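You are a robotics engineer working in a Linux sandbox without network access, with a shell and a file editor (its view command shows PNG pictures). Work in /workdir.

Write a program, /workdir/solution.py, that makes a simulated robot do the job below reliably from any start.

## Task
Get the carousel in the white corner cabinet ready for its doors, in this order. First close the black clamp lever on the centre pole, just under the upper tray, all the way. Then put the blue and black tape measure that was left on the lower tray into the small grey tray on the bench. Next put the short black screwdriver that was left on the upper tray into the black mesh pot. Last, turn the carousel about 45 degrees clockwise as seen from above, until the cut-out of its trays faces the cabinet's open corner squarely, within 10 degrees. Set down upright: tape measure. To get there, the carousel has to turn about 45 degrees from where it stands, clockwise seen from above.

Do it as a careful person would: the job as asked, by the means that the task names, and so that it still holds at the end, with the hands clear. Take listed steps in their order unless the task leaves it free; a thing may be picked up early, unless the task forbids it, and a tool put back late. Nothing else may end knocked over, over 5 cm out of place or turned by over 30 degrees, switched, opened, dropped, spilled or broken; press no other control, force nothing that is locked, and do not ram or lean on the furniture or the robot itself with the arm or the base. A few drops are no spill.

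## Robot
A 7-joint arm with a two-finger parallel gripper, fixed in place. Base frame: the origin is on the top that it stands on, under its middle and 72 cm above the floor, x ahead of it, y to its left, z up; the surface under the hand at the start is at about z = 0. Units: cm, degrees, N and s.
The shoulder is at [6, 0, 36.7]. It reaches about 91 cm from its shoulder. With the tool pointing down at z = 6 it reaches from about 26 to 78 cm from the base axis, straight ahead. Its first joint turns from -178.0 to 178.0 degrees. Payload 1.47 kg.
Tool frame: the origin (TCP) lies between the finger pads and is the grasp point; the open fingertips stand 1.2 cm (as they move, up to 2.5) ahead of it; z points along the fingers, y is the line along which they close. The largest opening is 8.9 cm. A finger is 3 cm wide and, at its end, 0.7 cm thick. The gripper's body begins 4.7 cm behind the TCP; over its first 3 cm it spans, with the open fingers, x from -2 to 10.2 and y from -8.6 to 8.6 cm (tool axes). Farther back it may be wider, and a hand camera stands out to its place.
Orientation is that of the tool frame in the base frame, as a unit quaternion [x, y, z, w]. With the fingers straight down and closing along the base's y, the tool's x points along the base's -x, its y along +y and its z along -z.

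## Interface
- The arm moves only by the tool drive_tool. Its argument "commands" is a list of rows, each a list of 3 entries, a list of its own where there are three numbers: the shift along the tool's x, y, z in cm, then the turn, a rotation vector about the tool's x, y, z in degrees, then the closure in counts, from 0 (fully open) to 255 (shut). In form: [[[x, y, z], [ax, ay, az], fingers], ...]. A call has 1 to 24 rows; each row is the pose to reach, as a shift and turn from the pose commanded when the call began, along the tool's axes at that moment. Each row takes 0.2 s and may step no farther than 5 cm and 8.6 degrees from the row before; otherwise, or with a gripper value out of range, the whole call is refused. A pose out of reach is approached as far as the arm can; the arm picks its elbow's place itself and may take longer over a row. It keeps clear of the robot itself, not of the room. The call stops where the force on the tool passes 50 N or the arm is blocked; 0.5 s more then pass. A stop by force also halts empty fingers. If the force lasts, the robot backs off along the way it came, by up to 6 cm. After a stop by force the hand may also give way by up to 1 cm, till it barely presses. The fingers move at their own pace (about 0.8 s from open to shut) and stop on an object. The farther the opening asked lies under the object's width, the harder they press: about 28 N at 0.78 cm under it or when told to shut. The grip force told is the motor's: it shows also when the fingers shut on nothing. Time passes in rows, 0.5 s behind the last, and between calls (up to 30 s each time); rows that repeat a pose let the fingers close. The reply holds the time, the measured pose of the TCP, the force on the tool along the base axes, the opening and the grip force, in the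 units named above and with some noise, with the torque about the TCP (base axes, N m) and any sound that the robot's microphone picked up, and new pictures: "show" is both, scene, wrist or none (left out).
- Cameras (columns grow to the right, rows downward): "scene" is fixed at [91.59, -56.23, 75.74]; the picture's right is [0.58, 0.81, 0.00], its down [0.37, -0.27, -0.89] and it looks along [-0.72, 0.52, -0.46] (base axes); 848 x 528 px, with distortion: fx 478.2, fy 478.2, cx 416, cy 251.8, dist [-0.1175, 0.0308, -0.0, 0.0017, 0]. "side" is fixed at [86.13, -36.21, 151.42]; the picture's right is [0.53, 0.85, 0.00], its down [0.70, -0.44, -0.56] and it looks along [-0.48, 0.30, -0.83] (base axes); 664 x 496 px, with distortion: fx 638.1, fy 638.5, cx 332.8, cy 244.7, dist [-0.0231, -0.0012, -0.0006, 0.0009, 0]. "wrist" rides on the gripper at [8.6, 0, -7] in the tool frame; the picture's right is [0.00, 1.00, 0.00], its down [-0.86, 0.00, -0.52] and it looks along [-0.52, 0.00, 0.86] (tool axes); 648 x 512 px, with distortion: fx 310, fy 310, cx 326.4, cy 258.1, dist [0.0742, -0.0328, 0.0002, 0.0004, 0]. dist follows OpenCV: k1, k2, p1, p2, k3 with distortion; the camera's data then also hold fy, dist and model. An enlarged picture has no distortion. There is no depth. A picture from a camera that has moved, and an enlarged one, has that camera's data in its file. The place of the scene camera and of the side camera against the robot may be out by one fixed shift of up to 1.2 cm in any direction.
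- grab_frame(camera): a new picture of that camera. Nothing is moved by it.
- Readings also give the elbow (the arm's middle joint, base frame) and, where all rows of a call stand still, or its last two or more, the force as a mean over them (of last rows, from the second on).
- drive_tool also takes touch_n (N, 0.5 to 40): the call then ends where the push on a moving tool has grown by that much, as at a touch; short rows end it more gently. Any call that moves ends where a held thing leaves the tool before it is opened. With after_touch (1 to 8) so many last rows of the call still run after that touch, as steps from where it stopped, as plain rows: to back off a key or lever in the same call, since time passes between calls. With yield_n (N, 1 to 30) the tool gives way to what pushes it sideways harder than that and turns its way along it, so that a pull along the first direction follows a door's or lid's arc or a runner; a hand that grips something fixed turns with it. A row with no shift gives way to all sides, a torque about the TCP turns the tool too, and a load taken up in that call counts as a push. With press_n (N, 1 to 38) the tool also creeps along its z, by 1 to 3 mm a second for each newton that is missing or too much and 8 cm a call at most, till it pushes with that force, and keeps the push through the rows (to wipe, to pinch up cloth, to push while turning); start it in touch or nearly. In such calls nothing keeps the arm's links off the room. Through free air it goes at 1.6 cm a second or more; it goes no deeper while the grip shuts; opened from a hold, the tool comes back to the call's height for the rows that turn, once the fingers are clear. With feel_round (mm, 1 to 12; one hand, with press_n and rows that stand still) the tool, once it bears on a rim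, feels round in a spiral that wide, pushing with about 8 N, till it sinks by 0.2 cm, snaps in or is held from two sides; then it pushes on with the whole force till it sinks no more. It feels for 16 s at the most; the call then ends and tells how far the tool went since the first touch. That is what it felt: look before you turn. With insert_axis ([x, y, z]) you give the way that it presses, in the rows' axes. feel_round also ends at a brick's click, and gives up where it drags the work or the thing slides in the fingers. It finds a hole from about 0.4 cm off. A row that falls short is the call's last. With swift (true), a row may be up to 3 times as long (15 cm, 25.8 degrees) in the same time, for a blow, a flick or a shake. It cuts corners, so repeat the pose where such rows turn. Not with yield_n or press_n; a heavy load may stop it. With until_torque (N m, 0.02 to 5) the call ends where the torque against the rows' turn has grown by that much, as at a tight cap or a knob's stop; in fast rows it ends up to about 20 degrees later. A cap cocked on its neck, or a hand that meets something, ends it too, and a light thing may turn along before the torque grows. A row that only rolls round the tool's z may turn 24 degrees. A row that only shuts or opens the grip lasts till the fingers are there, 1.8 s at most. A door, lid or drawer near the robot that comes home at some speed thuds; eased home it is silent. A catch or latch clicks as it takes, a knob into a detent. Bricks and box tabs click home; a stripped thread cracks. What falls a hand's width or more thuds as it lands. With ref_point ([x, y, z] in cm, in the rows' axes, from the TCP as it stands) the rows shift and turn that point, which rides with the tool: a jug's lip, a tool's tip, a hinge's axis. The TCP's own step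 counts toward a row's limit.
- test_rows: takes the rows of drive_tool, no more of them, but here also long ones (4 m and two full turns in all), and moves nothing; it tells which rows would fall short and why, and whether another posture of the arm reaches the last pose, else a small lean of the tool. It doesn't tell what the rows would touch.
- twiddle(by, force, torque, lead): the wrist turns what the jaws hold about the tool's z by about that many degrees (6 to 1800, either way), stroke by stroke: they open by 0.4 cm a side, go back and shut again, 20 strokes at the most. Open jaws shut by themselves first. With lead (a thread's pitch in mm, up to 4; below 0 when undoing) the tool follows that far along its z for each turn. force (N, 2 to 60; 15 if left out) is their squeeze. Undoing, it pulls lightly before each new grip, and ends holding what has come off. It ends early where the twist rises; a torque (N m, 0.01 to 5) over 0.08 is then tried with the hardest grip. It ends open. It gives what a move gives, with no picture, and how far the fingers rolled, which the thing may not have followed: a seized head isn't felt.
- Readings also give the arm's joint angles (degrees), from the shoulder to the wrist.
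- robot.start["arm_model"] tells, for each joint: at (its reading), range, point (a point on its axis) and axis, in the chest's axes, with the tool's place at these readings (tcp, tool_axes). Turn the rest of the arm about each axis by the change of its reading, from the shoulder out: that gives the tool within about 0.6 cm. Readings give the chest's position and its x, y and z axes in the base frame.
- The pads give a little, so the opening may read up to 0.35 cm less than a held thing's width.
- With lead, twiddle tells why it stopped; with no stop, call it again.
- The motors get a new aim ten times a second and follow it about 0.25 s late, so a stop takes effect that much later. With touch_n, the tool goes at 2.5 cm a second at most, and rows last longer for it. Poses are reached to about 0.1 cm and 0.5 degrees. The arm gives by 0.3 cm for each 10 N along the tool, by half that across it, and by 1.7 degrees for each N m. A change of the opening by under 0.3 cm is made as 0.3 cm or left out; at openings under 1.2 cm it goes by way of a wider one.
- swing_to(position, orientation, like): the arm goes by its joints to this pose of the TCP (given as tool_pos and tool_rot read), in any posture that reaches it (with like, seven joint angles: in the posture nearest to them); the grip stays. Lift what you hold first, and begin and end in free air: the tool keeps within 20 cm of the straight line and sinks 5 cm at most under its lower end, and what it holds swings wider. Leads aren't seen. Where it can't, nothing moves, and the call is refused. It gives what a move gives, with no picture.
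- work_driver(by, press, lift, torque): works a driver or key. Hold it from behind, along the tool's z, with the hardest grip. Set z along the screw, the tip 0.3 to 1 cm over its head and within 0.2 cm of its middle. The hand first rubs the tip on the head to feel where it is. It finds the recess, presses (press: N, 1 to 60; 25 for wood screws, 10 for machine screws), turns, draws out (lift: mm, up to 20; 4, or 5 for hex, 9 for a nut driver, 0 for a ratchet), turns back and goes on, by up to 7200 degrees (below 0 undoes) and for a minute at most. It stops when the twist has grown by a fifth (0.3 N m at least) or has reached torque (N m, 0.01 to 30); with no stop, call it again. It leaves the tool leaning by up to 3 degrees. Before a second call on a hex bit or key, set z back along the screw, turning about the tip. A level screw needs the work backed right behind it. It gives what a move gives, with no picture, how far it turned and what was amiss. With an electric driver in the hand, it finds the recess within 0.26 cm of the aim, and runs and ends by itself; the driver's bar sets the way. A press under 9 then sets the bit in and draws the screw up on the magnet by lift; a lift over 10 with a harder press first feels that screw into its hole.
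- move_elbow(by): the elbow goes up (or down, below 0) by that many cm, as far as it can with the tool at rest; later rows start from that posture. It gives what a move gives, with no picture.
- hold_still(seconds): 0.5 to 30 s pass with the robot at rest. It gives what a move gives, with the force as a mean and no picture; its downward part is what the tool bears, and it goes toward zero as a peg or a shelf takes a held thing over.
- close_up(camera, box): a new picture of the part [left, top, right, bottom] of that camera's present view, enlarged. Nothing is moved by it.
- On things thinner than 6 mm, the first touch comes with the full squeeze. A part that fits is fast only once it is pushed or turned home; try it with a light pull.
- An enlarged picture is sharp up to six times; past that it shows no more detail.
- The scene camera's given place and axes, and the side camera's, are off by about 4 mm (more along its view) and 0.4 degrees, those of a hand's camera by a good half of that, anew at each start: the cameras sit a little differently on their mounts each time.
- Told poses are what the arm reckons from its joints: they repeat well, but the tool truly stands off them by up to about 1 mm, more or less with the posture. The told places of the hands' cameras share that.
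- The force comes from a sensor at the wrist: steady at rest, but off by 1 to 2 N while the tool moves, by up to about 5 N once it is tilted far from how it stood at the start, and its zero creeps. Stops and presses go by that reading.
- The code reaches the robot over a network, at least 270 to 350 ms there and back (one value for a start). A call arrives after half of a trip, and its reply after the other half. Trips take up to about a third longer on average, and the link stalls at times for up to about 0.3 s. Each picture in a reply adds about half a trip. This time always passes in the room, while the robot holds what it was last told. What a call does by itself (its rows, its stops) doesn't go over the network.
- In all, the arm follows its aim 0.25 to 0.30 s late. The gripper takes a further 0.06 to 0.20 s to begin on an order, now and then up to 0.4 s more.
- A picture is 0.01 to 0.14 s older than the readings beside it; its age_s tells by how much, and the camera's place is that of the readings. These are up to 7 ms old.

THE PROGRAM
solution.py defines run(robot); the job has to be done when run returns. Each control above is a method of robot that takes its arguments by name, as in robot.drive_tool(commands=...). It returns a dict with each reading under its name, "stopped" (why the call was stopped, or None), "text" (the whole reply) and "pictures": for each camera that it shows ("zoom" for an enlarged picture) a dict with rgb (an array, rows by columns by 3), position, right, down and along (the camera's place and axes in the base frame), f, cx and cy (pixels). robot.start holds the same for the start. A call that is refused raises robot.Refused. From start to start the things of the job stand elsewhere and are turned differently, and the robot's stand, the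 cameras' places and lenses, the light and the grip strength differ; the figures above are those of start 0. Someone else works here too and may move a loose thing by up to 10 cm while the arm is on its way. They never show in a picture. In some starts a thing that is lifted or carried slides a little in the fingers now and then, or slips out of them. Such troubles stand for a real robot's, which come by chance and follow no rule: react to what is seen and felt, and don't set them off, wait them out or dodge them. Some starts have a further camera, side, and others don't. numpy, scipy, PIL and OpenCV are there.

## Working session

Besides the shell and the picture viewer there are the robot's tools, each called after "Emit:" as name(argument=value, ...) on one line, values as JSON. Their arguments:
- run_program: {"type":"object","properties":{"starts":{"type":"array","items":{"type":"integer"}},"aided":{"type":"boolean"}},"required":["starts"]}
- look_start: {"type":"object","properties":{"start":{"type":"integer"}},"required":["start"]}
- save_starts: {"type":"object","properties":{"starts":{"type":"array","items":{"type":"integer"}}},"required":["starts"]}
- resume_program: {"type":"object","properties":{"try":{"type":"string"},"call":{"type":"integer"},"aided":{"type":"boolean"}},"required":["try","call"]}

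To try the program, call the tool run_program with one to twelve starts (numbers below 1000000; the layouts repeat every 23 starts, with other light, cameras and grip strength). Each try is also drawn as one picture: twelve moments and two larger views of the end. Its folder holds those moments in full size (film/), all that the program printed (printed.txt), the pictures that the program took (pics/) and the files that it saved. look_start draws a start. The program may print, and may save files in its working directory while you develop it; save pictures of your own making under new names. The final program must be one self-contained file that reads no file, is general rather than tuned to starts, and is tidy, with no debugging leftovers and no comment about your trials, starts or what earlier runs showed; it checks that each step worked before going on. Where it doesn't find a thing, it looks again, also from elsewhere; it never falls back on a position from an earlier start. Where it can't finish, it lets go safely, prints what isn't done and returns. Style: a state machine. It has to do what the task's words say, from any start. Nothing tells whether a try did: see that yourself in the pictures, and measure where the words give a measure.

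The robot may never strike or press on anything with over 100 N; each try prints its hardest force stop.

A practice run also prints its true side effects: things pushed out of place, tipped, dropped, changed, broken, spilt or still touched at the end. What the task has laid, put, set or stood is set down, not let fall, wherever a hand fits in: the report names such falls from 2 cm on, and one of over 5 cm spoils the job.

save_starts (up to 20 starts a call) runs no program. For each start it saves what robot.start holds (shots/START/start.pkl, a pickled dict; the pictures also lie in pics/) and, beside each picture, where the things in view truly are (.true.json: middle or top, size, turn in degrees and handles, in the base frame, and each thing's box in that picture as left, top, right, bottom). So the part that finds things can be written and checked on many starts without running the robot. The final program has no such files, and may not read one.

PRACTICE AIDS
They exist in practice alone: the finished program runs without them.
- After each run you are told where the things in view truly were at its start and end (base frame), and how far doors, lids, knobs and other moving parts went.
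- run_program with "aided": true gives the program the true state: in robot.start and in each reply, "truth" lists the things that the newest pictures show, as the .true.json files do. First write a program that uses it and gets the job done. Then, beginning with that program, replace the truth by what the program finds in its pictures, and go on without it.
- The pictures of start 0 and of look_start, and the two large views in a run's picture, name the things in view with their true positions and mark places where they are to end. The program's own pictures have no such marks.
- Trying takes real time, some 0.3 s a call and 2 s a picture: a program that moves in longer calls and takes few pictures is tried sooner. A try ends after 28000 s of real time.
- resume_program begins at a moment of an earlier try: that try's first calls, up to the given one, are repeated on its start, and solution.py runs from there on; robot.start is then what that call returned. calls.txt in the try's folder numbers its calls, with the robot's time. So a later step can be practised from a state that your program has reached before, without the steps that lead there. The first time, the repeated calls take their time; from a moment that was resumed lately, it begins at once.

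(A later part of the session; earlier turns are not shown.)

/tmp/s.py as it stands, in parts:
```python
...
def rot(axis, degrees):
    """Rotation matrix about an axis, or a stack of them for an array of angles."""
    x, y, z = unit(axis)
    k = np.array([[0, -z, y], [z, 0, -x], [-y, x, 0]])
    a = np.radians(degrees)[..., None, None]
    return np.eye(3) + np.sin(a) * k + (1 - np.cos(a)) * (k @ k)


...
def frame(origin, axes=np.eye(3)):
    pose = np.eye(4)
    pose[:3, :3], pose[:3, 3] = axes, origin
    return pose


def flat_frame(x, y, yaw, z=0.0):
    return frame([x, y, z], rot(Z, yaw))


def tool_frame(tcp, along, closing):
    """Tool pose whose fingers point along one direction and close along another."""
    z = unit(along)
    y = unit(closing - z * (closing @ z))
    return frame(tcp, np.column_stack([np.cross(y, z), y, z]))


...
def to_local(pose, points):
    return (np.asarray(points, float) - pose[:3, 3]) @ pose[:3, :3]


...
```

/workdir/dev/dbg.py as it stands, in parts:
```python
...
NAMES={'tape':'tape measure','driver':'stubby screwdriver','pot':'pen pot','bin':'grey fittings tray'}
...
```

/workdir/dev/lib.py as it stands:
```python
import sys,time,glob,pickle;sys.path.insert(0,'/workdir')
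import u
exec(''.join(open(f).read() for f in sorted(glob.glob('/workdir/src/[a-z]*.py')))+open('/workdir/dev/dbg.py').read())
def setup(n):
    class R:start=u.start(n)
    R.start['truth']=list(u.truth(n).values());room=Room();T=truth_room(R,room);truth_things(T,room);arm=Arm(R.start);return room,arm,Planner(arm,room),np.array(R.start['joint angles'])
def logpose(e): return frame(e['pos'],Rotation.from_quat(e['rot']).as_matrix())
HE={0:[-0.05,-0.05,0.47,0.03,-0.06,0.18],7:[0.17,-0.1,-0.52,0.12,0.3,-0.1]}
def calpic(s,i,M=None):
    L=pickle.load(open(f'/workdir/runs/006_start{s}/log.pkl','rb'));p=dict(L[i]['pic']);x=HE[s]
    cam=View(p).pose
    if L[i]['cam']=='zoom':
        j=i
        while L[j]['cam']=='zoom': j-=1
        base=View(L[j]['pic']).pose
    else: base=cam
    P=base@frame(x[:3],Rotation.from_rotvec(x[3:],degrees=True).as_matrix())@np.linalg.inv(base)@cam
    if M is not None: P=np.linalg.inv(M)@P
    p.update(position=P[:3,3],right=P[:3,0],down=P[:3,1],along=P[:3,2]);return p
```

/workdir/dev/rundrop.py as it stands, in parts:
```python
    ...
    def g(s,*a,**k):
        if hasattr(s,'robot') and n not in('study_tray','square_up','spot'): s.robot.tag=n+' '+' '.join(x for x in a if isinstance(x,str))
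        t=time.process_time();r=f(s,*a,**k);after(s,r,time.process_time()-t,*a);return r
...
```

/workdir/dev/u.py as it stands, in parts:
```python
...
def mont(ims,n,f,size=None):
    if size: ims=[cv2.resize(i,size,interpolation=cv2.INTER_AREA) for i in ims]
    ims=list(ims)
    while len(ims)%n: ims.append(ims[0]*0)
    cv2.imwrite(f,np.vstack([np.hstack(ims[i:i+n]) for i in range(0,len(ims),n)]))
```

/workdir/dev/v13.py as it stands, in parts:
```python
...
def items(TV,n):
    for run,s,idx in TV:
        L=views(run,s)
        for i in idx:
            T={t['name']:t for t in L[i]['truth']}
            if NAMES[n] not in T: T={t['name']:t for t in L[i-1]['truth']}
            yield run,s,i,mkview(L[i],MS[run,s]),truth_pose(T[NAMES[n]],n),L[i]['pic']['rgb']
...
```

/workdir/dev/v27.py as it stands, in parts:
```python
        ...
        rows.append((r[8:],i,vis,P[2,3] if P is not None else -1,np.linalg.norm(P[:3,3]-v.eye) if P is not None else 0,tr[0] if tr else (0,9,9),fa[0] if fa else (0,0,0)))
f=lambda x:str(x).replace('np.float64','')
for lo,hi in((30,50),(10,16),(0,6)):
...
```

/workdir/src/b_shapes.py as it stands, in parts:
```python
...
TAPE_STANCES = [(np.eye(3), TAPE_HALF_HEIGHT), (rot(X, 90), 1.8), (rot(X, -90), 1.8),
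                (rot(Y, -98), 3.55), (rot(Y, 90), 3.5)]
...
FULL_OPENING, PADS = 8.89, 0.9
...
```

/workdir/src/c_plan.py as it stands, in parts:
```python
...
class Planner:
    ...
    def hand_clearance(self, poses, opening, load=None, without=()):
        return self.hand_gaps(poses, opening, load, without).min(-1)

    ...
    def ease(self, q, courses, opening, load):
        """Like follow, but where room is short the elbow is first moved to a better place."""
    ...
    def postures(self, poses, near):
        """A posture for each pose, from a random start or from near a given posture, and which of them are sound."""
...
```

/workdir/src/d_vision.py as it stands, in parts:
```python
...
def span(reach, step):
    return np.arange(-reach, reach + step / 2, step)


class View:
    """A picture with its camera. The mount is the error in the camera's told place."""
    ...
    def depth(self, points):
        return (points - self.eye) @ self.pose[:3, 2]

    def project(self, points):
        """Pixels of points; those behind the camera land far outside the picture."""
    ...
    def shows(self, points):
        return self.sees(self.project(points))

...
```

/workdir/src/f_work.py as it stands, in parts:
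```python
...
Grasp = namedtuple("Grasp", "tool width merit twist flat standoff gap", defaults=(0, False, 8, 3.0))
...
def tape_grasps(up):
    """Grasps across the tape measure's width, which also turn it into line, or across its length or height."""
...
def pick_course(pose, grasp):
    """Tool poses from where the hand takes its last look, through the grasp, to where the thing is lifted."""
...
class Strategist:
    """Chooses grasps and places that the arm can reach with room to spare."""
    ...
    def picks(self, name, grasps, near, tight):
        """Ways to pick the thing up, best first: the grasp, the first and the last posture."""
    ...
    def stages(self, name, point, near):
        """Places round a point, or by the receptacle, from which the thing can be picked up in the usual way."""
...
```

Emit:
run_program(starts=[101,102,103,104,105,106,107,108,109,110], aided=true)

```text
start 101: the program ran to its end; ended at 767 s after 472 calls; force stops 0; side effects: tape tipped; tape was dropped, not set down; tape measure was let fall 6 cm into its place; picture: runs/029_start101/film.png
truly, at the start (base frame, cm): tray clamp lever middle [14.2, 63.0, 30.8], turned to 70.0 degrees (shut 0.0, open 70.0); tape measure middle [18.0, 43.2, 12.7], turned 91.0 degrees; grey fittings tray top [32.7, -24.7, 0.3], turned -141.0 degrees; stubby screwdriver middle [21.1, 42.6, 42.6], turned -146.0 degrees; pen pot middle [13.6, -19.2, 4.9], turned 131.0 degrees; carousel middle [18.8, 71.3, 16.2], turned to 45.0 degrees (shut 0.0, open 360.0); upper left door holder middle [24.1, 48.3, 82.1], turned to 18.0 degrees (shut 0.0, open 19.0)
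truly, at the end (base frame, cm): tray clamp lever middle [17.8, 66.3, 31.4], turned to 0.1 degrees (shut 0.0, open 70.0); tape measure middle [52.1, 14.4, 8.3], turned 12.0 degrees; grey fittings tray top [32.7, -24.7, 0.3], turned -141.0 degrees; stubby screwdriver middle [21.1, 42.6, 42.6], turned -146.0 degrees; pen pot middle [13.6, -19.2, 4.9], turned 131.0 degrees; carousel middle [18.8, 71.3, 16.2], turned to 45.0 degrees (shut 0.0, open 360.0); fittings tray middle [32.7, -24.7, 2.3], turned -141.0 degrees; padded batten middle [46.3, -3.9, 2.3], turned -46.0 degrees; screwdriver battery middle [22.0, 9.3, 2.1], turned 53.0 degrees; cordless screwdriver middle [15.9, 13.9, 2.1], turned 53.0 degrees; left door panel middle [65.1, -23.2, 6.0], turned 46.0 degrees; screwdriver reverse button middle [14.0, 15.3, 4.3], slid to -0.0 (shut 0.0, open 0.3)
truly, parts that move: tray clamp lever turns from 0 (shut) to 70 (open) degrees: 70 at the start, 0.1 to 70 on the way, 0.1 at the end; carousel turns from 0 (shut) to 360 (open) degrees: 45 at the start, 45 to 45 on the way, 45 at the end; upper left door holder turns from 0 (shut) to 19 (open) degrees: 18 at the start, 18 to 18 on the way, 18 at the end; upper right door holder turns from 0 (shut) to 19 (open) degrees: 18 at the start, 18 to 18 on the way, 18 at the end; upper carousel tray slides from 0 (shut) to 120 (open) mm: -70 at the start, -70 to -70 on the way, -70 at the end; screwdriver reverse button slides from 0 (shut) to 3 (open) mm: -0 at the start, -0 to -0 on the way, -0 at the end; lower left door holder turns from 0 (shut) to 19 (open) degrees: 18 at the start, 18 to 18 on the way, 18 at the end; lower right door holder turns from 0 (shut) to 19 (open) degrees: 18 at the start, 18 to 18 on the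 way, 18 at the end
!!! test drop tape cab [57. 28. 16.] [50. 13. 16.]
  setback: the held thing left the fingers
  setback: the tape was not found
  setback: the tape was not found
  setback: the tape was not found
  setback: the tape was not found
  setback: the tape was not found
  setback: the tape was not found
  setback: the tape was not found
Not done: putting the tape measure into the grey tray; putting the screwdriver into the pot; turning the carousel square

start 102: the program ran to its end; ended at 352 s after 197 calls; force stops 0; side effects: none; picture: runs/029_start102/film.png
truly, at the start (base frame, cm): tray clamp lever middle [21.3, 55.9, 30.8], turned to 70.0 degrees (shut 0.0, open 70.0); tape measure middle [23.1, 40.6, 12.7], turned 14.0 degrees; grey fittings tray top [33.1, -28.1, 0.3], turned -40.0 degrees; stubby screwdriver middle [30.1, 46.2, 42.6], turned -24.0 degrees; pen pot middle [14.8, -23.2, 4.9], turned 19.0 degrees; carousel middle [25.9, 64.3, 16.2], turned to 45.0 degrees (shut 0.0, open 360.0); upper left door holder middle [31.2, 41.2, 82.1], turned to 18.0 degrees (shut 0.0, open 19.0)
truly, at the end (base frame, cm): tray clamp lever middle [23.8, 62.5, 31.4], turned to 0.0 degrees (shut 0.0, open 70.0); tape measure middle [30.6, -31.6, 3.7], turned 67.0 degrees; grey fittings tray top [32.5, -29.3, 0.3], turned -39.0 degrees; stubby screwdriver middle [14.2, -22.9, 5.2], turned -32.0 degrees; pen pot middle [14.8, -23.2, 4.9], turned 19.0 degrees; carousel middle [28.1, 65.3, 16.2], turned to 0.0 degrees (shut 0.0, open 360.0); upper right door holder middle [41.4, 44.6, 82.1], turned to 0.1 degrees (shut 0.0, open 19.0); upper left door holder middle [15.2, 44.6, 82.1], turned to 0.1 degrees (shut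 0.0, open 19.0)
truly, parts that move: tray clamp lever turns from 0 (shut) to 70 (open) degrees: 70 at the start, 0 to 70 on the way, 0 at the end; carousel turns from 0 (shut) to 360 (open) degrees: 45 at the start, 0 to 45 on the way, 0 at the end; upper left door holder turns from 0 (shut) to 19 (open) degrees: 18 at the start, 0.1 to 18 on the way, 0.1 at the end; upper right door holder turns from 0 (shut) to 19 (open) degrees: 18 at the start, 0.1 to 18 on the way, 0.1 at the end; upper carousel tray slides from 0 (shut) to 120 (open) mm: -70 at the start, -70 to -70 on the way, -70 at the end; screwdriver reverse button slides from 0 (shut) to 3 (open) mm: -0 at the start, -0 to -0 on the way, -0 at the end; screwdriver forward button slides from 0 (shut) to 3 (open) mm: -0 at the start, -0 to -0 on the way, -0 at the end; screwdriver bit holder turns from 0 (shut) to 360 (open) degrees: 0 at the start, 0 to 0 on the way, 0 at the end
!!! test drop tape cab [69. 11. 14.] [39. -7. 14.]
  setback: the held thing left the fingers
!!! test drop driver cab [30.  1. 51.] [30. 33. 51.]
  setback: the held thing left the fingers
The job is done.

start 103: the program ran to its end; ended at 644 s after 336 calls; force stops 0; side effects: none; picture: runs/029_start103/film.png
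truly, at the start (base frame, cm): tray clamp lever middle [17.7, 59.4, 30.8], turned to 70.0 degrees (shut 0.0, open 70.0); tape measure middle [17.3, 33.2, 12.7], turned 45.0 degrees; grey fittings tray top [40.8, -35.8, 0.3], turned 50.0 degrees; stubby screwdriver middle [14.5, 38.5, 42.6], turned 16.0 degrees; pen pot middle [17.9, -24.0, 4.9], turned -93.0 degrees; carousel middle [22.4, 67.8, 16.2], turned to 45.0 degrees (shut 0.0, open 360.0); upper left door holder middle [27.7, 44.7, 82.1], turned to 18.0 degrees (shut 0.0, open 19.0)
truly, at the end (base frame, cm): tray clamp lever middle [20.2, 66.0, 31.4], turned to 0.0 degrees (shut 0.0, open 70.0); tape measure middle [42.0, -34.4, 3.7], turned 139.0 degrees; grey fittings tray top [40.8, -35.8, 0.3], turned 50.0 degrees; stubby screwdriver middle [17.4, -24.9, 4.9], turned 75.0 degrees; pen pot middle [17.9, -24.0, 4.9], turned -93.0 degrees; carousel middle [24.5, 68.9, 16.2], turned to 0.1 degrees (shut 0.0, open 360.0); upper left door holder middle [11.7, 48.1, 82.1], turned to 0.2 degrees (shut 0.0, open 19.0); upper right door holder middle [37.8, 48.2, 82.1], turned to 0.2 degrees (shut 0.0, open 19.0)
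truly, parts that move: tray clamp lever turns from 0 (shut) to 70 (open) degrees: 70 at the start, 0 to 70 on the way, 0 at the end; carousel turns from 0 (shut) to 360 (open) degrees: 45 at the start, 0.1 to 45 on the way, 0.1 at the end; upper left door holder turns from 0 (shut) to 19 (open) degrees: 18 at the start, 0.2 to 18 on the way, 0.2 at the end; upper carousel tray slides from 0 (shut) to 120 (open) mm: -70 at the start, -70 to -70 on the way, -70 at the end; screwdriver reverse button slides from 0 (shut) to 3 (open) mm: -0 at the start, -0 to -0 on the way, -0 at the end; screwdriver forward button slides from 0 (shut) to 3 (open) mm: -0 at the start, -0 to -0 on the way, -0 at the end; screwdriver bit holder turns from 0 (shut) to 360 (open) degrees: 0 at the start, 0 to 0 on the way, 0 at the end; lower left door holder turns from 0 (shut) to 19 (open) degrees: 18 at the start, 0.2 to 18 on the way, 0.2 at the end
!!! test drop tape cab [ 38. -12.  25.] [13. 28. 25.]
  setback: the held thing left the fingers
  setback: the fingers did not close on the tape as expected
!!! test drop driver cab [62. 20. 52.] [45.  3. 52.]
  setback: the held thing left the fingers
  setback: no way was found to move the driver
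The job is done.

start 104: the program ran to its end; ended at 242 s after 126 calls; force stops 0; side effects: tape tipped; tape was dropped, not set down; tape measure was let fall 17 cm into its place; picture: runs/029_start104/film.png
truly, at the start (base frame, cm): tray clamp lever middle [14.2, 63.0, 30.8], turned to 70.0 degrees (shut 0.0, open 70.0); tape measure middle [14.1, 56.3, 12.7], turned 178.0 degrees; grey fittings tray top [28.8, -38.2, 0.3], turned 69.0 degrees; stubby screwdriver middle [6.4, 42.9, 42.6], turned 167.0 degrees; pen pot middle [14.6, -21.1, 4.9], turned -68.0 degrees; carousel middle [18.9, 71.3, 16.2], turned to 45.0 degrees (shut 0.0, open 360.0)
truly, at the end (base frame, cm): tray clamp lever middle [17.9, 66.3, 31.4], turned to 0.0 degrees (shut 0.0, open 70.0); tape measure middle [34.0, 38.2, 2.5], turned 33.0 degrees; grey fittings tray top [28.8, -38.2, 0.3], turned 69.0 degrees; stubby screwdriver middle [6.3, 42.9, 42.6], turned 167.0 degrees; pen pot middle [14.6, -21.1, 4.9], turned -68.0 degrees; carousel middle [18.9, 71.3, 16.2], turned to 44.9 degrees (shut 0.0, open 360.0); hex key middle [36.1, 26.2, 0.3], turned -25.0 degrees; screwdriver battery middle [22.0, 9.3, 2.1], turned 53.0 degrees; padded batten middle [46.3, -3.9, 2.3], turned -46.0 degrees; screwdriver reverse button middle [14.1, 15.3, 4.3], slid to -0.0 (shut 0.0, open 0.3); cordless screwdriver middle [15.9, 13.9, 2.1], turned 53.0 degrees; screwdriver forward button middle [12.3, 16.6, 4.3], slid to -0.0 (shut 0.0, open 0.3); front bracket screw middle [60.0, 39.0, 1.5], slid to 1.1 (shut 0.0, open 2.1); padded batten middle [70.7, 20.5, 2.3], turned -44.0 degrees; lower left door holder middle [24.1, 48.3, 5.4], turned to 18.0 degrees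 (shut 0.0, open 19.0)
truly, parts that move: tray clamp lever turns from 0 (shut) to 70 (open) degrees: 70 at the start, -0 to 70 on the way, 0 at the end; carousel turns from 0 (shut) to 360 (open) degrees: 45 at the start, 44.9 to 45 on the way, 44.9 at the end; upper left door holder turns from 0 (shut) to 19 (open) degrees: 18 at the start, 18 to 18 on the way, 18 at the end; upper right door holder turns from 0 (shut) to 19 (open) degrees: 18 at the start, 18 to 18 on the way, 18 at the end; upper carousel tray slides from 0 (shut) to 120 (open) mm: -70 at the start, -70 to -70 on the way, -70 at the end; screwdriver reverse button slides from 0 (shut) to 3 (open) mm: -0 at the start, -0 to -0 on the way, -0 at the end; screwdriver forward button slides from 0 (shut) to 3 (open) mm: -0 at the start, -0 to -0 on the way, -0 at the end; lower left door holder turns from 0 (shut) to 19 (open) degrees: 18 at the start, 18 to 18 on the way, 18 at the end
!!! test drop tape cab [38.  9. 23.] [30. 31. 23.]
  setback: the held thing left the fingers
  setback: no way was found to move the tape
  setback: no way was found to move the tape
  setback: no way was found to move the tape
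  setback: no way was found to move the tape
  setback: no way was found to move the tape
  setback: no way was found to move the tape
  setback: no way was found to move the tape
Not done: putting the tape measure into the grey tray; putting the screwdriver into the pot; turning the carousel square

start 105: the program ran to its end; ended at 374 s after 223 calls; force stops 0; side effects: none; picture: runs/029_start105/film.png
truly, at the start (base frame, cm): tray clamp lever middle [10.6, 66.5, 30.8], turned to 70.0 degrees (shut 0.0, open 70.0); tape measure middle [10.7, 41.8, 12.7], turned -12.0 degrees; grey fittings tray top [26.0, -32.9, 0.3], turned 98.0 degrees; stubby screwdriver middle [7.6, 47.7, 42.6], turned 141.0 degrees; pen pot middle [10.5, -20.1, 4.9], turned 115.0 degrees; carousel middle [15.3, 74.9, 16.2], turned to 45.0 degrees (shut 0.0, open 360.0); upper left door holder middle [20.6, 51.8, 82.1], turned to 18.0 degrees (shut 0.0, open 19.0)
truly, at the end (base frame, cm): tray clamp lever middle [13.2, 73.1, 31.4], turned to 0.0 degrees (shut 0.0, open 70.0); tape measure middle [28.5, -32.2, 3.7], turned -79.0 degrees; grey fittings tray top [26.0, -32.9, 0.3], turned 98.0 degrees; stubby screwdriver middle [9.8, -21.0, 5.2], turned 36.0 degrees; pen pot middle [10.5, -20.2, 4.9], turned 115.0 degrees; carousel middle [17.4, 75.9, 16.2], turned to 0.1 degrees (shut 0.0, open 360.0); upper left door holder middle [4.6, 55.2, 82.1], turned to 0.2 degrees (shut 0.0, open 19.0); upper right door holder middle [30.8, 55.3, 82.1], turned to 0.2 degrees (shut 0.0, open 19.0)
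truly, parts that move: tray clamp lever turns from 0 (shut) to 70 (open) degrees: 70 at the start, 0 to 70 on the way, 0 at the end; carousel turns from 0 (shut) to 360 (open) degrees: 45 at the start, 0.1 to 45 on the way, 0.1 at the end; upper left door holder turns from 0 (shut) to 19 (open) degrees: 18 at the start, 0.2 to 18 on the way, 0.2 at the end; upper carousel tray slides from 0 (shut) to 120 (open) mm: -70 at the start, -70 to -70 on the way, -70 at the end; screwdriver reverse button slides from 0 (shut) to 3 (open) mm: -0 at the start, -0 to -0 on the way, -0 at the end; lower left door holder turns from 0 (shut) to 19 (open) degrees: 18 at the start, 0.2 to 18 on the way, 0.2 at the end; screwdriver bit holder turns from 0 (shut) to 360 (open) degrees: 0 at the start, 0 to 0 on the way, 0 at the end; lower right door holder turns from 0 (shut) to 19 (open) degrees: 18 at the start, 18 to 18 on the way, 18 at the end
!!! test drop tape cab [32. -4. 18.] [14. 40. 18.]
    inhand [-2.88  0.03  3.32] !!! slid
  setback: the tape has slid between the fingers
    inhand [-0.37 -0.04  0.72] !!! slid
!!! test drop driver cab [36.  6. 52.] [23. 37. 52.]
  setback: the held thing left the fingers
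The job is done.

start 106: the program ran to its end; ended at 486 s after 265 calls; force stops 0; side effects: none; picture: runs/029_start106/film.png
truly, at the start (base frame, cm): tray clamp lever middle [54.6, 39.5, 30.8], turned to 70.0 degrees (shut 0.0, open 70.0); tape measure middle [40.8, 25.3, 12.7], turned 117.0 degrees; grey fittings tray top [4.3, -44.1, 0.3], turned 27.0 degrees; stubby screwdriver middle [43.0, 33.0, 42.6], turned -170.0 degrees; pen pot middle [4.7, -22.3, 4.9], turned -160.0 degrees; carousel middle [63.8, 42.1, 16.2], turned to 45.0 degrees (shut 0.0, open 360.0); upper left door holder middle [51.2, 22.0, 82.1], turned to 18.0 degrees (shut 0.0, open 19.0)
truly, at the end (base frame, cm): tray clamp lever middle [61.0, 42.3, 31.4], turned to 0.0 degrees (shut 0.0, open 70.0); tape measure middle [6.0, -43.5, 3.7], turned -78.0 degrees; grey fittings tray top [4.3, -44.1, 0.3], turned 27.0 degrees; stubby screwdriver middle [4.1, -21.8, 5.2], turned -46.0 degrees; pen pot middle [4.7, -22.3, 4.9], turned -160.0 degrees; carousel middle [66.1, 41.3, 16.2], turned to -0.2 degrees (shut 0.0, open 360.0); upper left door holder middle [42.3, 35.9, 82.1], turned to 0.3 degrees (shut 0.0, open 19.0); upper right door holder middle [60.7, 17.3, 82.1], turned to 0.3 degrees (shut 0.0, open 19.0)
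truly, parts that move: tray clamp lever turns from 0 (shut) to 70 (open) degrees: 70 at the start, 0 to 70 on the way, 0 at the end; carousel turns from 0 (shut) to 360 (open) degrees: 45 at the start, -0.2 to 48.6 on the way, -0.2 at the end; upper left door holder turns from 0 (shut) to 19 (open) degrees: 18 at the start, 0.2 to 18 on the way, 0.3 at the end; upper carousel tray slides from 0 (shut) to 120 (open) mm: -70 at the start, -70 to -70 on the way, -70 at the end; screwdriver reverse button slides from 0 (shut) to 3 (open) mm: -0 at the start, -0 to -0 on the way, -0 at the end; lower left door holder turns from 0 (shut) to 19 (open) degrees: 18 at the start, 0.2 to 18 on the way, 0.3 at the end; screwdriver forward button slides from 0 (shut) to 3 (open) mm: -0 at the start, -0 to -0 on the way, -0 at the end; screwdriver bit holder turns from 0 (shut) to 360 (open) degrees: 0 at the start, 0 to 0 on the way, 0 at the end
!!! test drop tape cab [30. -6. 19.] [39. 21. 19.]
  setback: the held thing left the fingers
  setback: the tape is not where it was
!!! test drop driver cab [43. 15. 47.] [44. -2. 47.]
  setback: the held thing left the fingers
The job is done.

start 107: the program ran to its end; ended at 236 s after 92 calls; force stops 0; side effects: tape tipped; picture: runs/029_start107/film.png
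truly, at the start (base frame, cm): tray clamp lever middle [14.2, 63.0, 30.8], turned to 70.0 degrees (shut 0.0, open 70.0); tape measure middle [23.6, 39.9, 12.7], turned 72.0 degrees; grey fittings tray top [33.4, -38.9, 0.3], turned -83.0 degrees; stubby screwdriver middle [20.0, 34.4, 42.6], turned -153.0 degrees; pen pot middle [16.9, -19.9, 4.9], turned 60.0 degrees; carousel middle [18.8, 71.3, 16.2], turned to 45.0 degrees (shut 0.0, open 360.0); upper left door holder middle [24.1, 48.3, 82.1], turned to 18.0 degrees (shut 0.0, open 19.0)
truly, at the end (base frame, cm): tray clamp lever middle [18.1, 66.0, 31.4], turned to 0.1 degrees (shut 0.0, open 70.0); tape measure middle [25.7, 38.9, 11.0], turned 76.0 degrees; grey fittings tray top [33.4, -38.9, 0.3], turned -83.0 degrees; stubby screwdriver middle [22.6, 34.5, 42.6], turned -149.0 degrees; pen pot middle [16.9, -19.9, 4.9], turned 60.0 degrees; carousel middle [18.7, 71.2, 16.2], turned to 49.3 degrees (shut 0.0, open 360.0); screwdriver forward button middle [12.3, 16.6, 4.3], slid to -0.0 (shut 0.0, open 0.3); cordless screwdriver middle [15.9, 13.9, 2.1], turned 53.0 degrees; screwdriver battery middle [22.0, 9.3, 2.1], turned 53.0 degrees; hex key middle [36.1, 26.2, 0.3], turned -25.0 degrees; lower left door holder middle [25.7, 48.6, 5.4], turned to 18.0 degrees (shut 0.0, open 19.0); padded batten middle [46.3, -3.9, 2.3], turned -46.0 degrees
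truly, parts that move: tray clamp lever turns from 0 (shut) to 70 (open) degrees: 70 at the start, 0.1 to 70 on the way, 0.1 at the end; carousel turns from 0 (shut) to 360 (open) degrees: 45 at the start, 44.3 to 49.3 on the way, 49.3 at the end; upper left door holder turns from 0 (shut) to 19 (open) degrees: 18 at the start, 18 to 18 on the way, 18 at the end; upper carousel tray slides from 0 (shut) to 120 (open) mm: -70 at the start, -70 to -70 on the way, -70 at the end; lower left door holder turns from 0 (shut) to 19 (open) degrees: 18 at the start, 18 to 18 on the way, 18 at the end; screwdriver reverse button slides from 0 (shut) to 3 (open) mm: -0 at the start, -0 to -0 on the way, -0 at the end; screwdriver forward button slides from 0 (shut) to 3 (open) mm: -0 at the start, -0 to -0 on the way, -0 at the end; screwdriver bit holder turns from 0 (shut) to 360 (open) degrees: 0 at the start, 0 to 0 on the way, 0 at the end
  #57 REFUSED swing_to it found no way there; nothing moved
  setback: swing_to was refused: it found no way there; nothing moved
!!! test drop tape cab [33.  5. 22.] [26. 36. 22.]
  setback: the held thing left the fingers
  setback: no way was found to move the tape
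  setback: no way was found to move the tape
  setback: no way was found to move the tape
  setback: no way was found to move the tape
  setback: no way was found to move the tape
  setback: no way was found to move the tape
Not done: putting the tape measure into the grey tray; putting the screwdriver into the pot; turning the carousel square

start 108: the program ran to its end; ended at 366 s after 206 calls; force stops 0; side effects: none; picture: runs/029_start108/film.png
truly, at the start (base frame, cm): tray clamp lever middle [21.2, 55.9, 30.8], turned to 70.0 degrees (shut 0.0, open 70.0); tape measure middle [16.1, 45.2, 12.7], turned 116.0 degrees; grey fittings tray top [41.1, -32.6, 0.3], turned -129.0 degrees; stubby screwdriver middle [16.0, 35.4, 42.6], turned 155.0 degrees; pen pot middle [22.2, -15.1, 4.9], turned -82.0 degrees; carousel middle [25.9, 64.3, 16.2], turned to 45.0 degrees (shut 0.0, open 360.0); upper left door holder middle [31.2, 41.2, 82.1], turned to 18.0 degrees (shut 0.0, open 19.0)
truly, at the end (base frame, cm): tray clamp lever middle [23.8, 62.5, 31.4], turned to 0.0 degrees (shut 0.0, open 70.0); tape measure middle [43.3, -34.1, 3.7], turned 52.0 degrees; stubby screwdriver middle [21.1, -15.9, 4.9], turned 22.0 degrees; pen pot middle [22.1, -15.2, 4.9], turned -83.0 degrees; carousel middle [28.0, 65.3, 16.2], turned to 0.1 degrees (shut 0.0, open 360.0); upper right door holder middle [41.4, 44.7, 82.1], turned to 0.2 degrees (shut 0.0, open 19.0); upper left door holder middle [15.2, 44.6, 82.1], turned to 0.2 degrees (shut 0.0, open 19.0)
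truly, parts that move: tray clamp lever turns from 0 (shut) to 70 (open) degrees: 70 at the start, 0 to 70 on the way, 0 at the end; carousel turns from 0 (shut) to 360 (open) degrees: 45 at the start, 0.1 to 45.2 on the way, 0.1 at the end; upper left door holder turns from 0 (shut) to 19 (open) degrees: 18 at the start, 0.2 to 18 on the way, 0.2 at the end; upper right door holder turns from 0 (shut) to 19 (open) degrees: 18 at the start, 0.2 to 18 on the way, 0.2 at the end; upper carousel tray slides from 0 (shut) to 120 (open) mm: -70 at the start, -70 to -70 on the way, -70 at the end; screwdriver reverse button slides from 0 (shut) to 3 (open) mm: -0 at the start, -0 to -0 on the way, -0 at the end; screwdriver forward button slides from 0 (shut) to 3 (open) mm: -0 at the start, -0 to -0 on the way, -0 at the end; screwdriver bit holder turns from 0 (shut) to 360 (open) degrees: 0 at the start, 0 to 0 on the way, 0 at the end
!!! test drop tape cab [20. -6. 18.] [23. 42. 18.]
  setback: the held thing left the fingers
!!! test drop driver cab [27.  6. 52.] [34. 35. 52.]
  setback: the held thing left the fingers
The job is done.

start 109: the program ran to its end; ended at 374 s after 216 calls; force stops 0; side effects: none; picture: runs/029_start109/film.png
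truly, at the start (base frame, cm): tray clamp lever middle [21.2, 55.9, 30.8], turned to 70.0 degrees (shut 0.0, open 70.0); tape measure middle [18.3, 42.6, 12.7], turned 90.0 degrees; grey fittings tray top [40.8, -38.2, 0.3], turned -93.0 degrees; stubby screwdriver middle [32.1, 40.2, 42.6], turned -35.0 degrees; pen pot middle [18.7, -30.3, 4.9], turned 86.0 degrees; carousel middle [25.9, 64.3, 16.2], turned to 45.0 degrees (shut 0.0, open 360.0); upper left door holder middle [31.2, 41.2, 82.1], turned to 18.0 degrees (shut 0.0, open 19.0)
truly, at the end (base frame, cm): tray clamp lever middle [24.9, 59.2, 31.4], turned to 0.0 degrees (shut 0.0, open 70.0); tape measure middle [41.0, -38.1, 3.7], turned 42.0 degrees; grey fittings tray top [40.8, -38.2, 0.3], turned -93.0 degrees; stubby screwdriver middle [51.5, 42.0, 3.2], turned -136.0 degrees; pen pot middle [18.7, -30.3, 4.9], turned 86.0 degrees; carousel middle [25.9, 64.3, 16.2], turned to 45.0 degrees (shut 0.0, open 360.0); lower right door holder middle [49.3, 59.3, 5.4], turned to 18.0 degrees (shut 0.0, open 19.0); lower left door holder middle [31.2, 41.2, 5.4], turned to 18.0 degrees (shut 0.0, open 19.0); upper carousel tray middle [25.1, 65.4, 40.0], slid to -7.0 (shut 0.0, open 12.0); hex key middle [43.1, 19.1, 0.3], turned -25.0 degrees
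truly, parts that move: tray clamp lever turns from 0 (shut) to 70 (open) degrees: 70 at the start, -0 to 70 on the way, 0 at the end; carousel turns from 0 (shut) to 360 (open) degrees: 45 at the start, 45 to 45 on the way, 45 at the end; upper left door holder turns from 0 (shut) to 19 (open) degrees: 18 at the start, 18 to 18 on the way, 18 at the end; upper carousel tray slides from 0 (shut) to 120 (open) mm: -70 at the start, -70 to -70 on the way, -70 at the end; screwdriver reverse button slides from 0 (shut) to 3 (open) mm: -0 at the start, -0 to -0 on the way, -0 at the end; screwdriver forward button slides from 0 (shut) to 3 (open) mm: -0 at the start, -0 to -0 on the way, -0 at the end; screwdriver bit holder turns from 0 (shut) to 360 (open) degrees: 0 at the start, 0 to 0 on the way, 0 at the end; lower left door holder turns from 0 (shut) to 19 (open) degrees: 18 at the start, 18 to 18 on the way, 18 at the end
!!! test drop tape cab [62. 21. 21.] [50.  1. 21.]
  setback: the held thing left the fingers
    inhand [ 0.22  0.05 -0.62] !!! slid
!!! test drop driver cab [41. 12. 49.] [41. 21. 49.]
  setback: the held thing left the fingers
  setback: no way was found to move the driver
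  setback: no way was found to move the driver
  setback: no way was found to move the driver
  setback: no way was found to move the driver
  setback: no way was found to move the driver
  setback: no way was found to move the driver
Not done: putting the screwdriver into the pot; turning the carousel square

start 110: the program ran to its end; ended at 455 s after 243 calls; force stops 0; side effects: none; picture: runs/029_start110/film.png
truly, at the start (base frame, cm): tray clamp lever middle [54.6, 34.5, 30.8], turned to 70.0 degrees (shut 0.0, open 70.0); tape measure middle [41.7, 16.1, 12.7], turned 3.0 degrees; grey fittings tray top [0.3, -45.6, 0.3], turned 66.0 degrees; stubby screwdriver middle [35.0, 23.8, 42.6], turned 125.0 degrees; pen pot middle [2.6, -31.1, 4.9], turned 5.0 degrees; carousel middle [63.8, 37.1, 16.2], turned to 45.0 degrees (shut 0.0, open 360.0); upper left door holder middle [51.2, 17.1, 82.1], turned to 18.0 degrees (shut 0.0, open 19.0)
truly, at the end (base frame, cm): tray clamp lever middle [61.0, 37.3, 31.4], turned to 0.0 degrees (shut 0.0, open 70.0); tape measure middle [1.3, -44.0, 3.7], turned -54.0 degrees; grey fittings tray top [0.3, -45.5, 0.3], turned 66.0 degrees; stubby screwdriver middle [3.7, -31.2, 4.9], turned 128.0 degrees; pen pot middle [2.7, -31.2, 4.9], turned 5.0 degrees; carousel middle [66.0, 36.3, 16.2], turned to -0.0 degrees (shut 0.0, open 360.0); upper left door holder middle [42.3, 30.8, 82.1], turned to 0.0 degrees (shut 0.0, open 19.0)
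truly, parts that move: tray clamp lever turns from 0 (shut) to 70 (open) degrees: 70 at the start, 0 to 70 on the way, 0 at the end; carousel turns from 0 (shut) to 360 (open) degrees: 45 at the start, -0 to 45.2 on the way, -0 at the end; upper left door holder turns from 0 (shut) to 19 (open) degrees: 18 at the start, 0 to 18 on the way, 0 at the end; upper carousel tray slides from 0 (shut) to 120 (open) mm: -70 at the start, -70 to -70 on the way, -70 at the end; screwdriver reverse button slides from 0 (shut) to 3 (open) mm: -0 at the start, -0 to -0 on the way, -0 at the end; lower left door holder turns from 0 (shut) to 19 (open) degrees: 18 at the start, 0 to 18 on the way, 0 at the end; lower right door holder turns from 0 (shut) to 19 (open) degrees: 18 at the start, 18 to 18 on the way, 18 at the end; rear bracket screw slides from 0 (shut) to 21 (open) mm: 11 at the start, 11 to 11 on the way, 11 at the end
!!! test drop tape cab [37.  7. 23.] [43.  3. 23.]
  setback: the held thing left the fingers
!!! test drop driver cab [53. 16. 44.] [ 38. -15.  44.]
  setback: the held thing left the fingers
The job is done.
```

```bash
cd /workdir/dev && export OMP_NUM_THREADS=1 && cat > x19.py <<'EOF'
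from lib import *
np.set_printoptions(precision=1,suppress=True,linewidth=200)
ims=[]
for s,name in((101,'tape'),(104,'tape'),(107,'tape'),(109,'driver')):
    L=pickle.load(open(f'../runs/029_start{s}/log.pkl','rb'));room,arm,pl,q=setup(s%23);c=[]
    for e in L[len(L)//2:]:
        T={t['name']:t for t in e['truth'] or []}
        if NAMES[name] in T and e['cam']=='wrist':
            t=T[NAMES[name]];v=View(e['pic'])
            if v.shows(np.array(t['centre'])): c.append((e,t,v))
    print(s,len(c),c[-1][1]['centre'],c[-1][1]['tilt'],'cab',to_local(room.cabinet,c[-1][1]['centre']),'bench',to_local(room.cabinet,c[-1][1]['centre'])@rot(Z,-45))
    for e,t,v in [c[-1],c[-2],c[-3],c[-5]]:
        m=np.array(t['centre']);p=v.project(m);k=v.f*15/v.depth(m)
        ims.append(cv2.warpAffine(np.asarray(e['pic']['rgb'])[:,:,::-1].copy(),np.array([[k/130,0,p[0]-k],[0,k/130,p[1]-k]]),(260,260),flags=cv2.INTER_LINEAR|cv2.WARP_INVERSE_MAP))
u.mont(ims,4,'../m.png')
EOF
python x19.py; grep -h "spot" ../runs/029_start{104,107,109}/full.txt | awk 'NR%3==0' | cut -c1-120 | tail -12
```

```text
101 16 [52.1, 14.4, 8.3] 49 cab [54.9 30.9  8.3] bench [17.  60.7  8.3]
104 11 [34.0, 38.2, 2.5] 93 cab [31.1 12.8  2.5] bench [12.9 31.   2.5]
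107 9 [25.7, 38.9, 11.0] 90 cab [30.4  4.5 11. ] bench [18.3 24.7 11. ]
109 15 [51.5, 42.0, 3.2] 100 cab [20.2 23.2  3.2] bench [-2.1 30.7  3.2]
    spot tape [33.9 38.5  1.8] 34 score 0.69 err [-0.12  0.28 -0.7 ] yaw 0.7 tilt 93
    spot pot [ 16.9 -19.9   0. ] 0 score 0.74 err [ 0.02 -0.    0.  ] yaw 0.0 tilt 0
    spot tape [23.4 40.  12.8] 70 score 0.73 err [0.06 0.08 0.05] yaw -1.0 tilt 1
    spot tape [25.7 38.7 11.2] 76 score 0.88 err [ 0.01 -0.23  0.2 ] yaw -0.2 tilt 90
    spot tape [25.7 38.7 11.2] 76 score 0.88 err [ 0.01 -0.22  0.2 ] yaw 0.0 tilt 90
    spot driver [32.  40.2 42.2] -36 score 0.81 err [-0.12  0.03  0.  ] yaw -1.4 tilt 0
    spot tape [18.4 42.9 12.8] 88 score 0.87 err [0.07 0.29 0.05] yaw -2.3 tilt 1
    spot tape [55.1  5.7  9.2] 65 score 0.77 err [ 0.18 -0.29 -0.55] yaw -0.1 tilt 1
    spot tape [ 41.1 -38.1   3.4] 40 score 0.73 err [ 0.12 -0.02 -0.35] yaw -1.8 tilt 1
    spot driver [24.3 32.4 42.2] 58 score 0.87 err [0.07 0.06 0.  ] yaw -0.6 tilt 0
    spot driver [51.6 41.7  1.3] -129 score 0.83 err [ 0.09 -0.32 -1.5 ] yaw 6.9 tilt 100
    spot driver [51.6 41.6  1.3] -129 score 0.83 err [ 0.13 -0.37 -1.5 ] yaw 6.9 tilt 100
```

View /workdir/m.png

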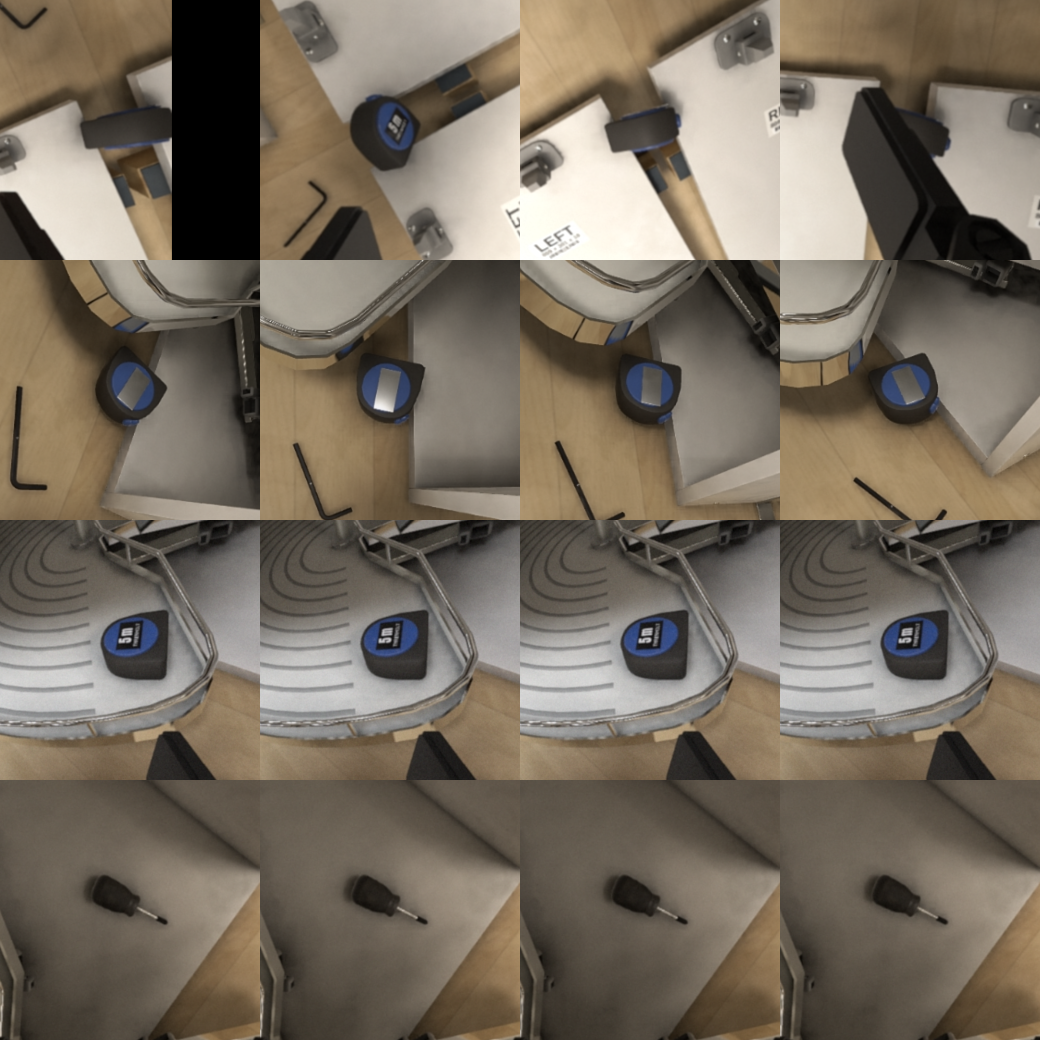

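```bash
cd /workdir/dev && export OMP_NUM_THREADS=1 && timeout 280 python g13.py tape 9.4 "range(100)" | cut -c1-250; timeout 280 python g13.py driver 40.9 "range(80)" | cut -c1-250; python - <<'EOF'
import pickle,numpy as np
P=pickle.load(open('paths.pkl','rb'));print({k:len(v) for k,v in P.items()})
EOF
```

```text
Counter({'z41 w3.5 w3.5': 37, 'z41 w3.5': 30, 'z41 w5.0 w3.5': 8, 'z41 w0.6 w3.5': 5}) 18.0
{'tape': 1213, 'driver': 963}
```

```bash
cd /workdir/dev && export OMP_NUM_THREADS=1 && cat > x20.py <<'EOF'
from lib import *
np.set_printoptions(precision=1,suppress=True,linewidth=200)
room,arm,pl,q=setup(107%23);room.turn=49.3;room.lever_opening=0;del room.things['driver'];S=Strategist(pl)
for st in (1,2):
    P=room.things['tape']=flat_frame(25.7,38.7,76,9.4)@frame(1.8*Z,TAPE_STANCES[st][0]);print('top dir in cab',to_local(room.cabinet,P[:3,3]+P[:3,2])-to_local(room.cabinet,P[:3,3]))
    G=[g._replace(standoff=4.5) for g in tape_grasps(P[2,:3])];C=np.array([pick_course(P,g) for g in G])
    r=np.minimum(pl.hand_clearance(C[:,:4],8.89).min(1),pl.hand_clearance(C[:,3:],7,None,['tape']).min(1))
    for w in(7.0,6.7):
        idx=[i for i in np.argsort(-r) if G[i].width==w];print(w,(r[idx]>.15).sum(),[(round(r[i],2),np.round(C[i,3,:3,2]@room.cabinet[:3,:3],1).tolist()) for i in idx[:4]])
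    print(len(S.picks('tape',G,q,True)),len(S.stages('tape',P[:3,3],q)))
EOF
python x20.py | sed 's/np.float64//g'
```

```text
top dir in cab [0.2 1.  0. ]
7.0 304 [((0.76), [-0.1, -0.3, -1.0]), ((0.76), [-0.1, -0.3, -1.0]), ((0.73), [-0.0, -0.1, -1.0]), ((0.73), [-0.0, -0.1, -1.0])]
6.7 32 [((0.37), [-0.5, 0.3, -0.8]), ((0.37), [-0.5, 0.3, -0.8]), ((0.31), [-0.4, 0.2, -0.9]), ((0.31), [-0.3, 0.2, -0.9])]
0 754
top dir in cab [-0.2 -1.   0. ]
7.0 350 [((0.77), [0.1, 0.6, -0.8]), ((0.77), [0.1, 0.6, -0.8]), ((0.77), [0.1, 0.6, -0.8]), ((0.77), [0.1, 0.6, -0.8])]
6.7 32 [((0.37), [-0.5, 0.3, -0.8]), ((0.35), [-0.5, 0.3, -0.8]), ((0.31), [-0.3, 0.2, -0.9]), ((0.31), [-0.3, 0.2, -0.9])]
0 744
```

```bash
cd /workdir/dev && export OMP_NUM_THREADS=1 && cat > x21.py <<'EOF'
from lib import *
np.set_printoptions(precision=1,suppress=True,linewidth=200)
room,arm,pl,q=setup(107%23);room.turn=49.3;room.lever_opening=0;del room.things['driver'];S=Strategist(pl)
P=room.things['tape']=flat_frame(25.7,38.7,76,9.4)@frame(1.8*Z,TAPE_STANCES[int(sys.argv[1])][0]);up=P[2,:3]
for closing,w in((X,7.0),(Z,6.7)):
  for roll in(-24,-12,0,12,24):
    G=[];A=[]
    for angle,sign,tw,h in itertools.product(span(75,7.5),(1,-1),(-12,0,12),(-0.2,0.7)):
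        R=rot(np.cross(closing,up),roll);al=R@rot(closing,angle)@-up
        G.append(Grasp(tool_frame(h*up-PADS*al,al,sign*R@closing),w,0,tw,False,4.5));A.append((angle,sign,tw,h))
    C=np.array([pick_course(P,g) for g in G]);A=np.array(A)
    r=np.minimum(pl.hand_clearance(C[:,:4],8.89).min(1),pl.hand_clearance(C[:,3:],w,None,['tape']).min(1));good=np.nonzero(r>.1)[0]
    if not len(good): print(w,roll,'no hand');continue
    idx=np.repeat(good,24);qq,ok=pl.postures(C[idx,0],q)
    f,l,rm=pl.ease(qq[ok],C[idx[ok]],8.89,None);k=np.argsort(-rm)[:3]
    print(w,roll,len(good),[(round(rm[i],1),round(r[idx[ok][i]],2),A[idx[ok][i]].tolist(),np.round(C[idx[ok][i],3,:3,2]@room.cabinet[:3,:3],1).tolist()) for i in k[:2]])
EOF
(python x21.py 1 > /tmp/a.txt &); python x21.py 2 | sed 's/np.float64//g'; sleep 3; echo; sed 's/np.float64//g' /tmp/a.txt
```

```text
7.0 -24 no hand
7.0 -12 54 [((-2.6), (0.2), [30.0, -1.0, 12.0, 0.7], [0.2, -0.5, -0.8]), ((-2.6), (0.2), [30.0, -1.0, 12.0, 0.7], [0.2, -0.5, -0.8])]
7.0 0 115 [((-1.1), (0.28), [30.0, -1.0, -12.0, 0.7], [-0.2, -0.4, -0.9]), ((-1.1), (0.28), [30.0, 1.0, -12.0, 0.7], [-0.2, -0.4, -0.9])]
7.0 12 60 [((-0.7), (0.2), [30.0, -1.0, 0.0, 0.7], [-0.3, -0.4, -0.8]), ((-0.7), (0.2), [30.0, -1.0, 0.0, 0.7], [-0.3, -0.4, -0.8])]
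7.0 24 no hand
6.7 -24 no hand
6.7 -12 21 [((-4.0), (0.16), [-30.0, -1.0, 0.0, 0.7], [-0.4, 0.3, -0.8]), ((-4.0), (0.16), [-30.0, -1.0, 0.0, 0.7], [-0.4, 0.3, -0.8])]
6.7 0 18 [((-1.3), (0.37), [-37.5, -1.0, -12.0, 0.7], [-0.5, 0.3, -0.8]), ((-1.4), (0.37), [-37.5, -1.0, -12.0, 0.7], [-0.5, 0.3, -0.8])]
6.7 12 no hand
6.7 24 no hand

7.0 -24 no hand
7.0 -12 54 [((-2.6), (0.2), [30.0, -1.0, 12.0, 0.7], [0.2, -0.5, -0.8]), ((-2.6), (0.2), [30.0, -1.0, 12.0, 0.7], [0.2, -0.5, -0.8])]
7.0 0 115 [((-1.1), (0.31), [30.0, -1.0, -12.0, 0.7], [-0.2, -0.4, -0.9]), ((-1.1), (0.31), [30.0, 1.0, -12.0, 0.7], [-0.2, -0.4, -0.9])]
7.0 12 60 [((-0.7), (0.2), [30.0, -1.0, 0.0, 0.7], [-0.3, -0.4, -0.8]), ((-0.7), (0.2), [30.0, -1.0, 0.0, 0.7], [-0.3, -0.4, -0.8])]
7.0 24 no hand
6.7 -24 no hand
6.7 -12 no hand
6.7 0 18 [((-1.3), (0.37), [37.5, 1.0, -12.0, 0.7], [-0.5, 0.3, -0.8]), ((-1.4), (0.37), [37.5, 1.0, -12.0, 0.7], [-0.5, 0.3, -0.8])]
6.7 12 21 [((-4.0), (0.16), [30.0, 1.0, 0.0, 0.7], [-0.4, 0.3, -0.8]), ((-4.0), (0.16), [30.0, 1.0, 0.0, 0.7], [-0.4, 0.3, -0.8])]
6.7 24 no hand
```

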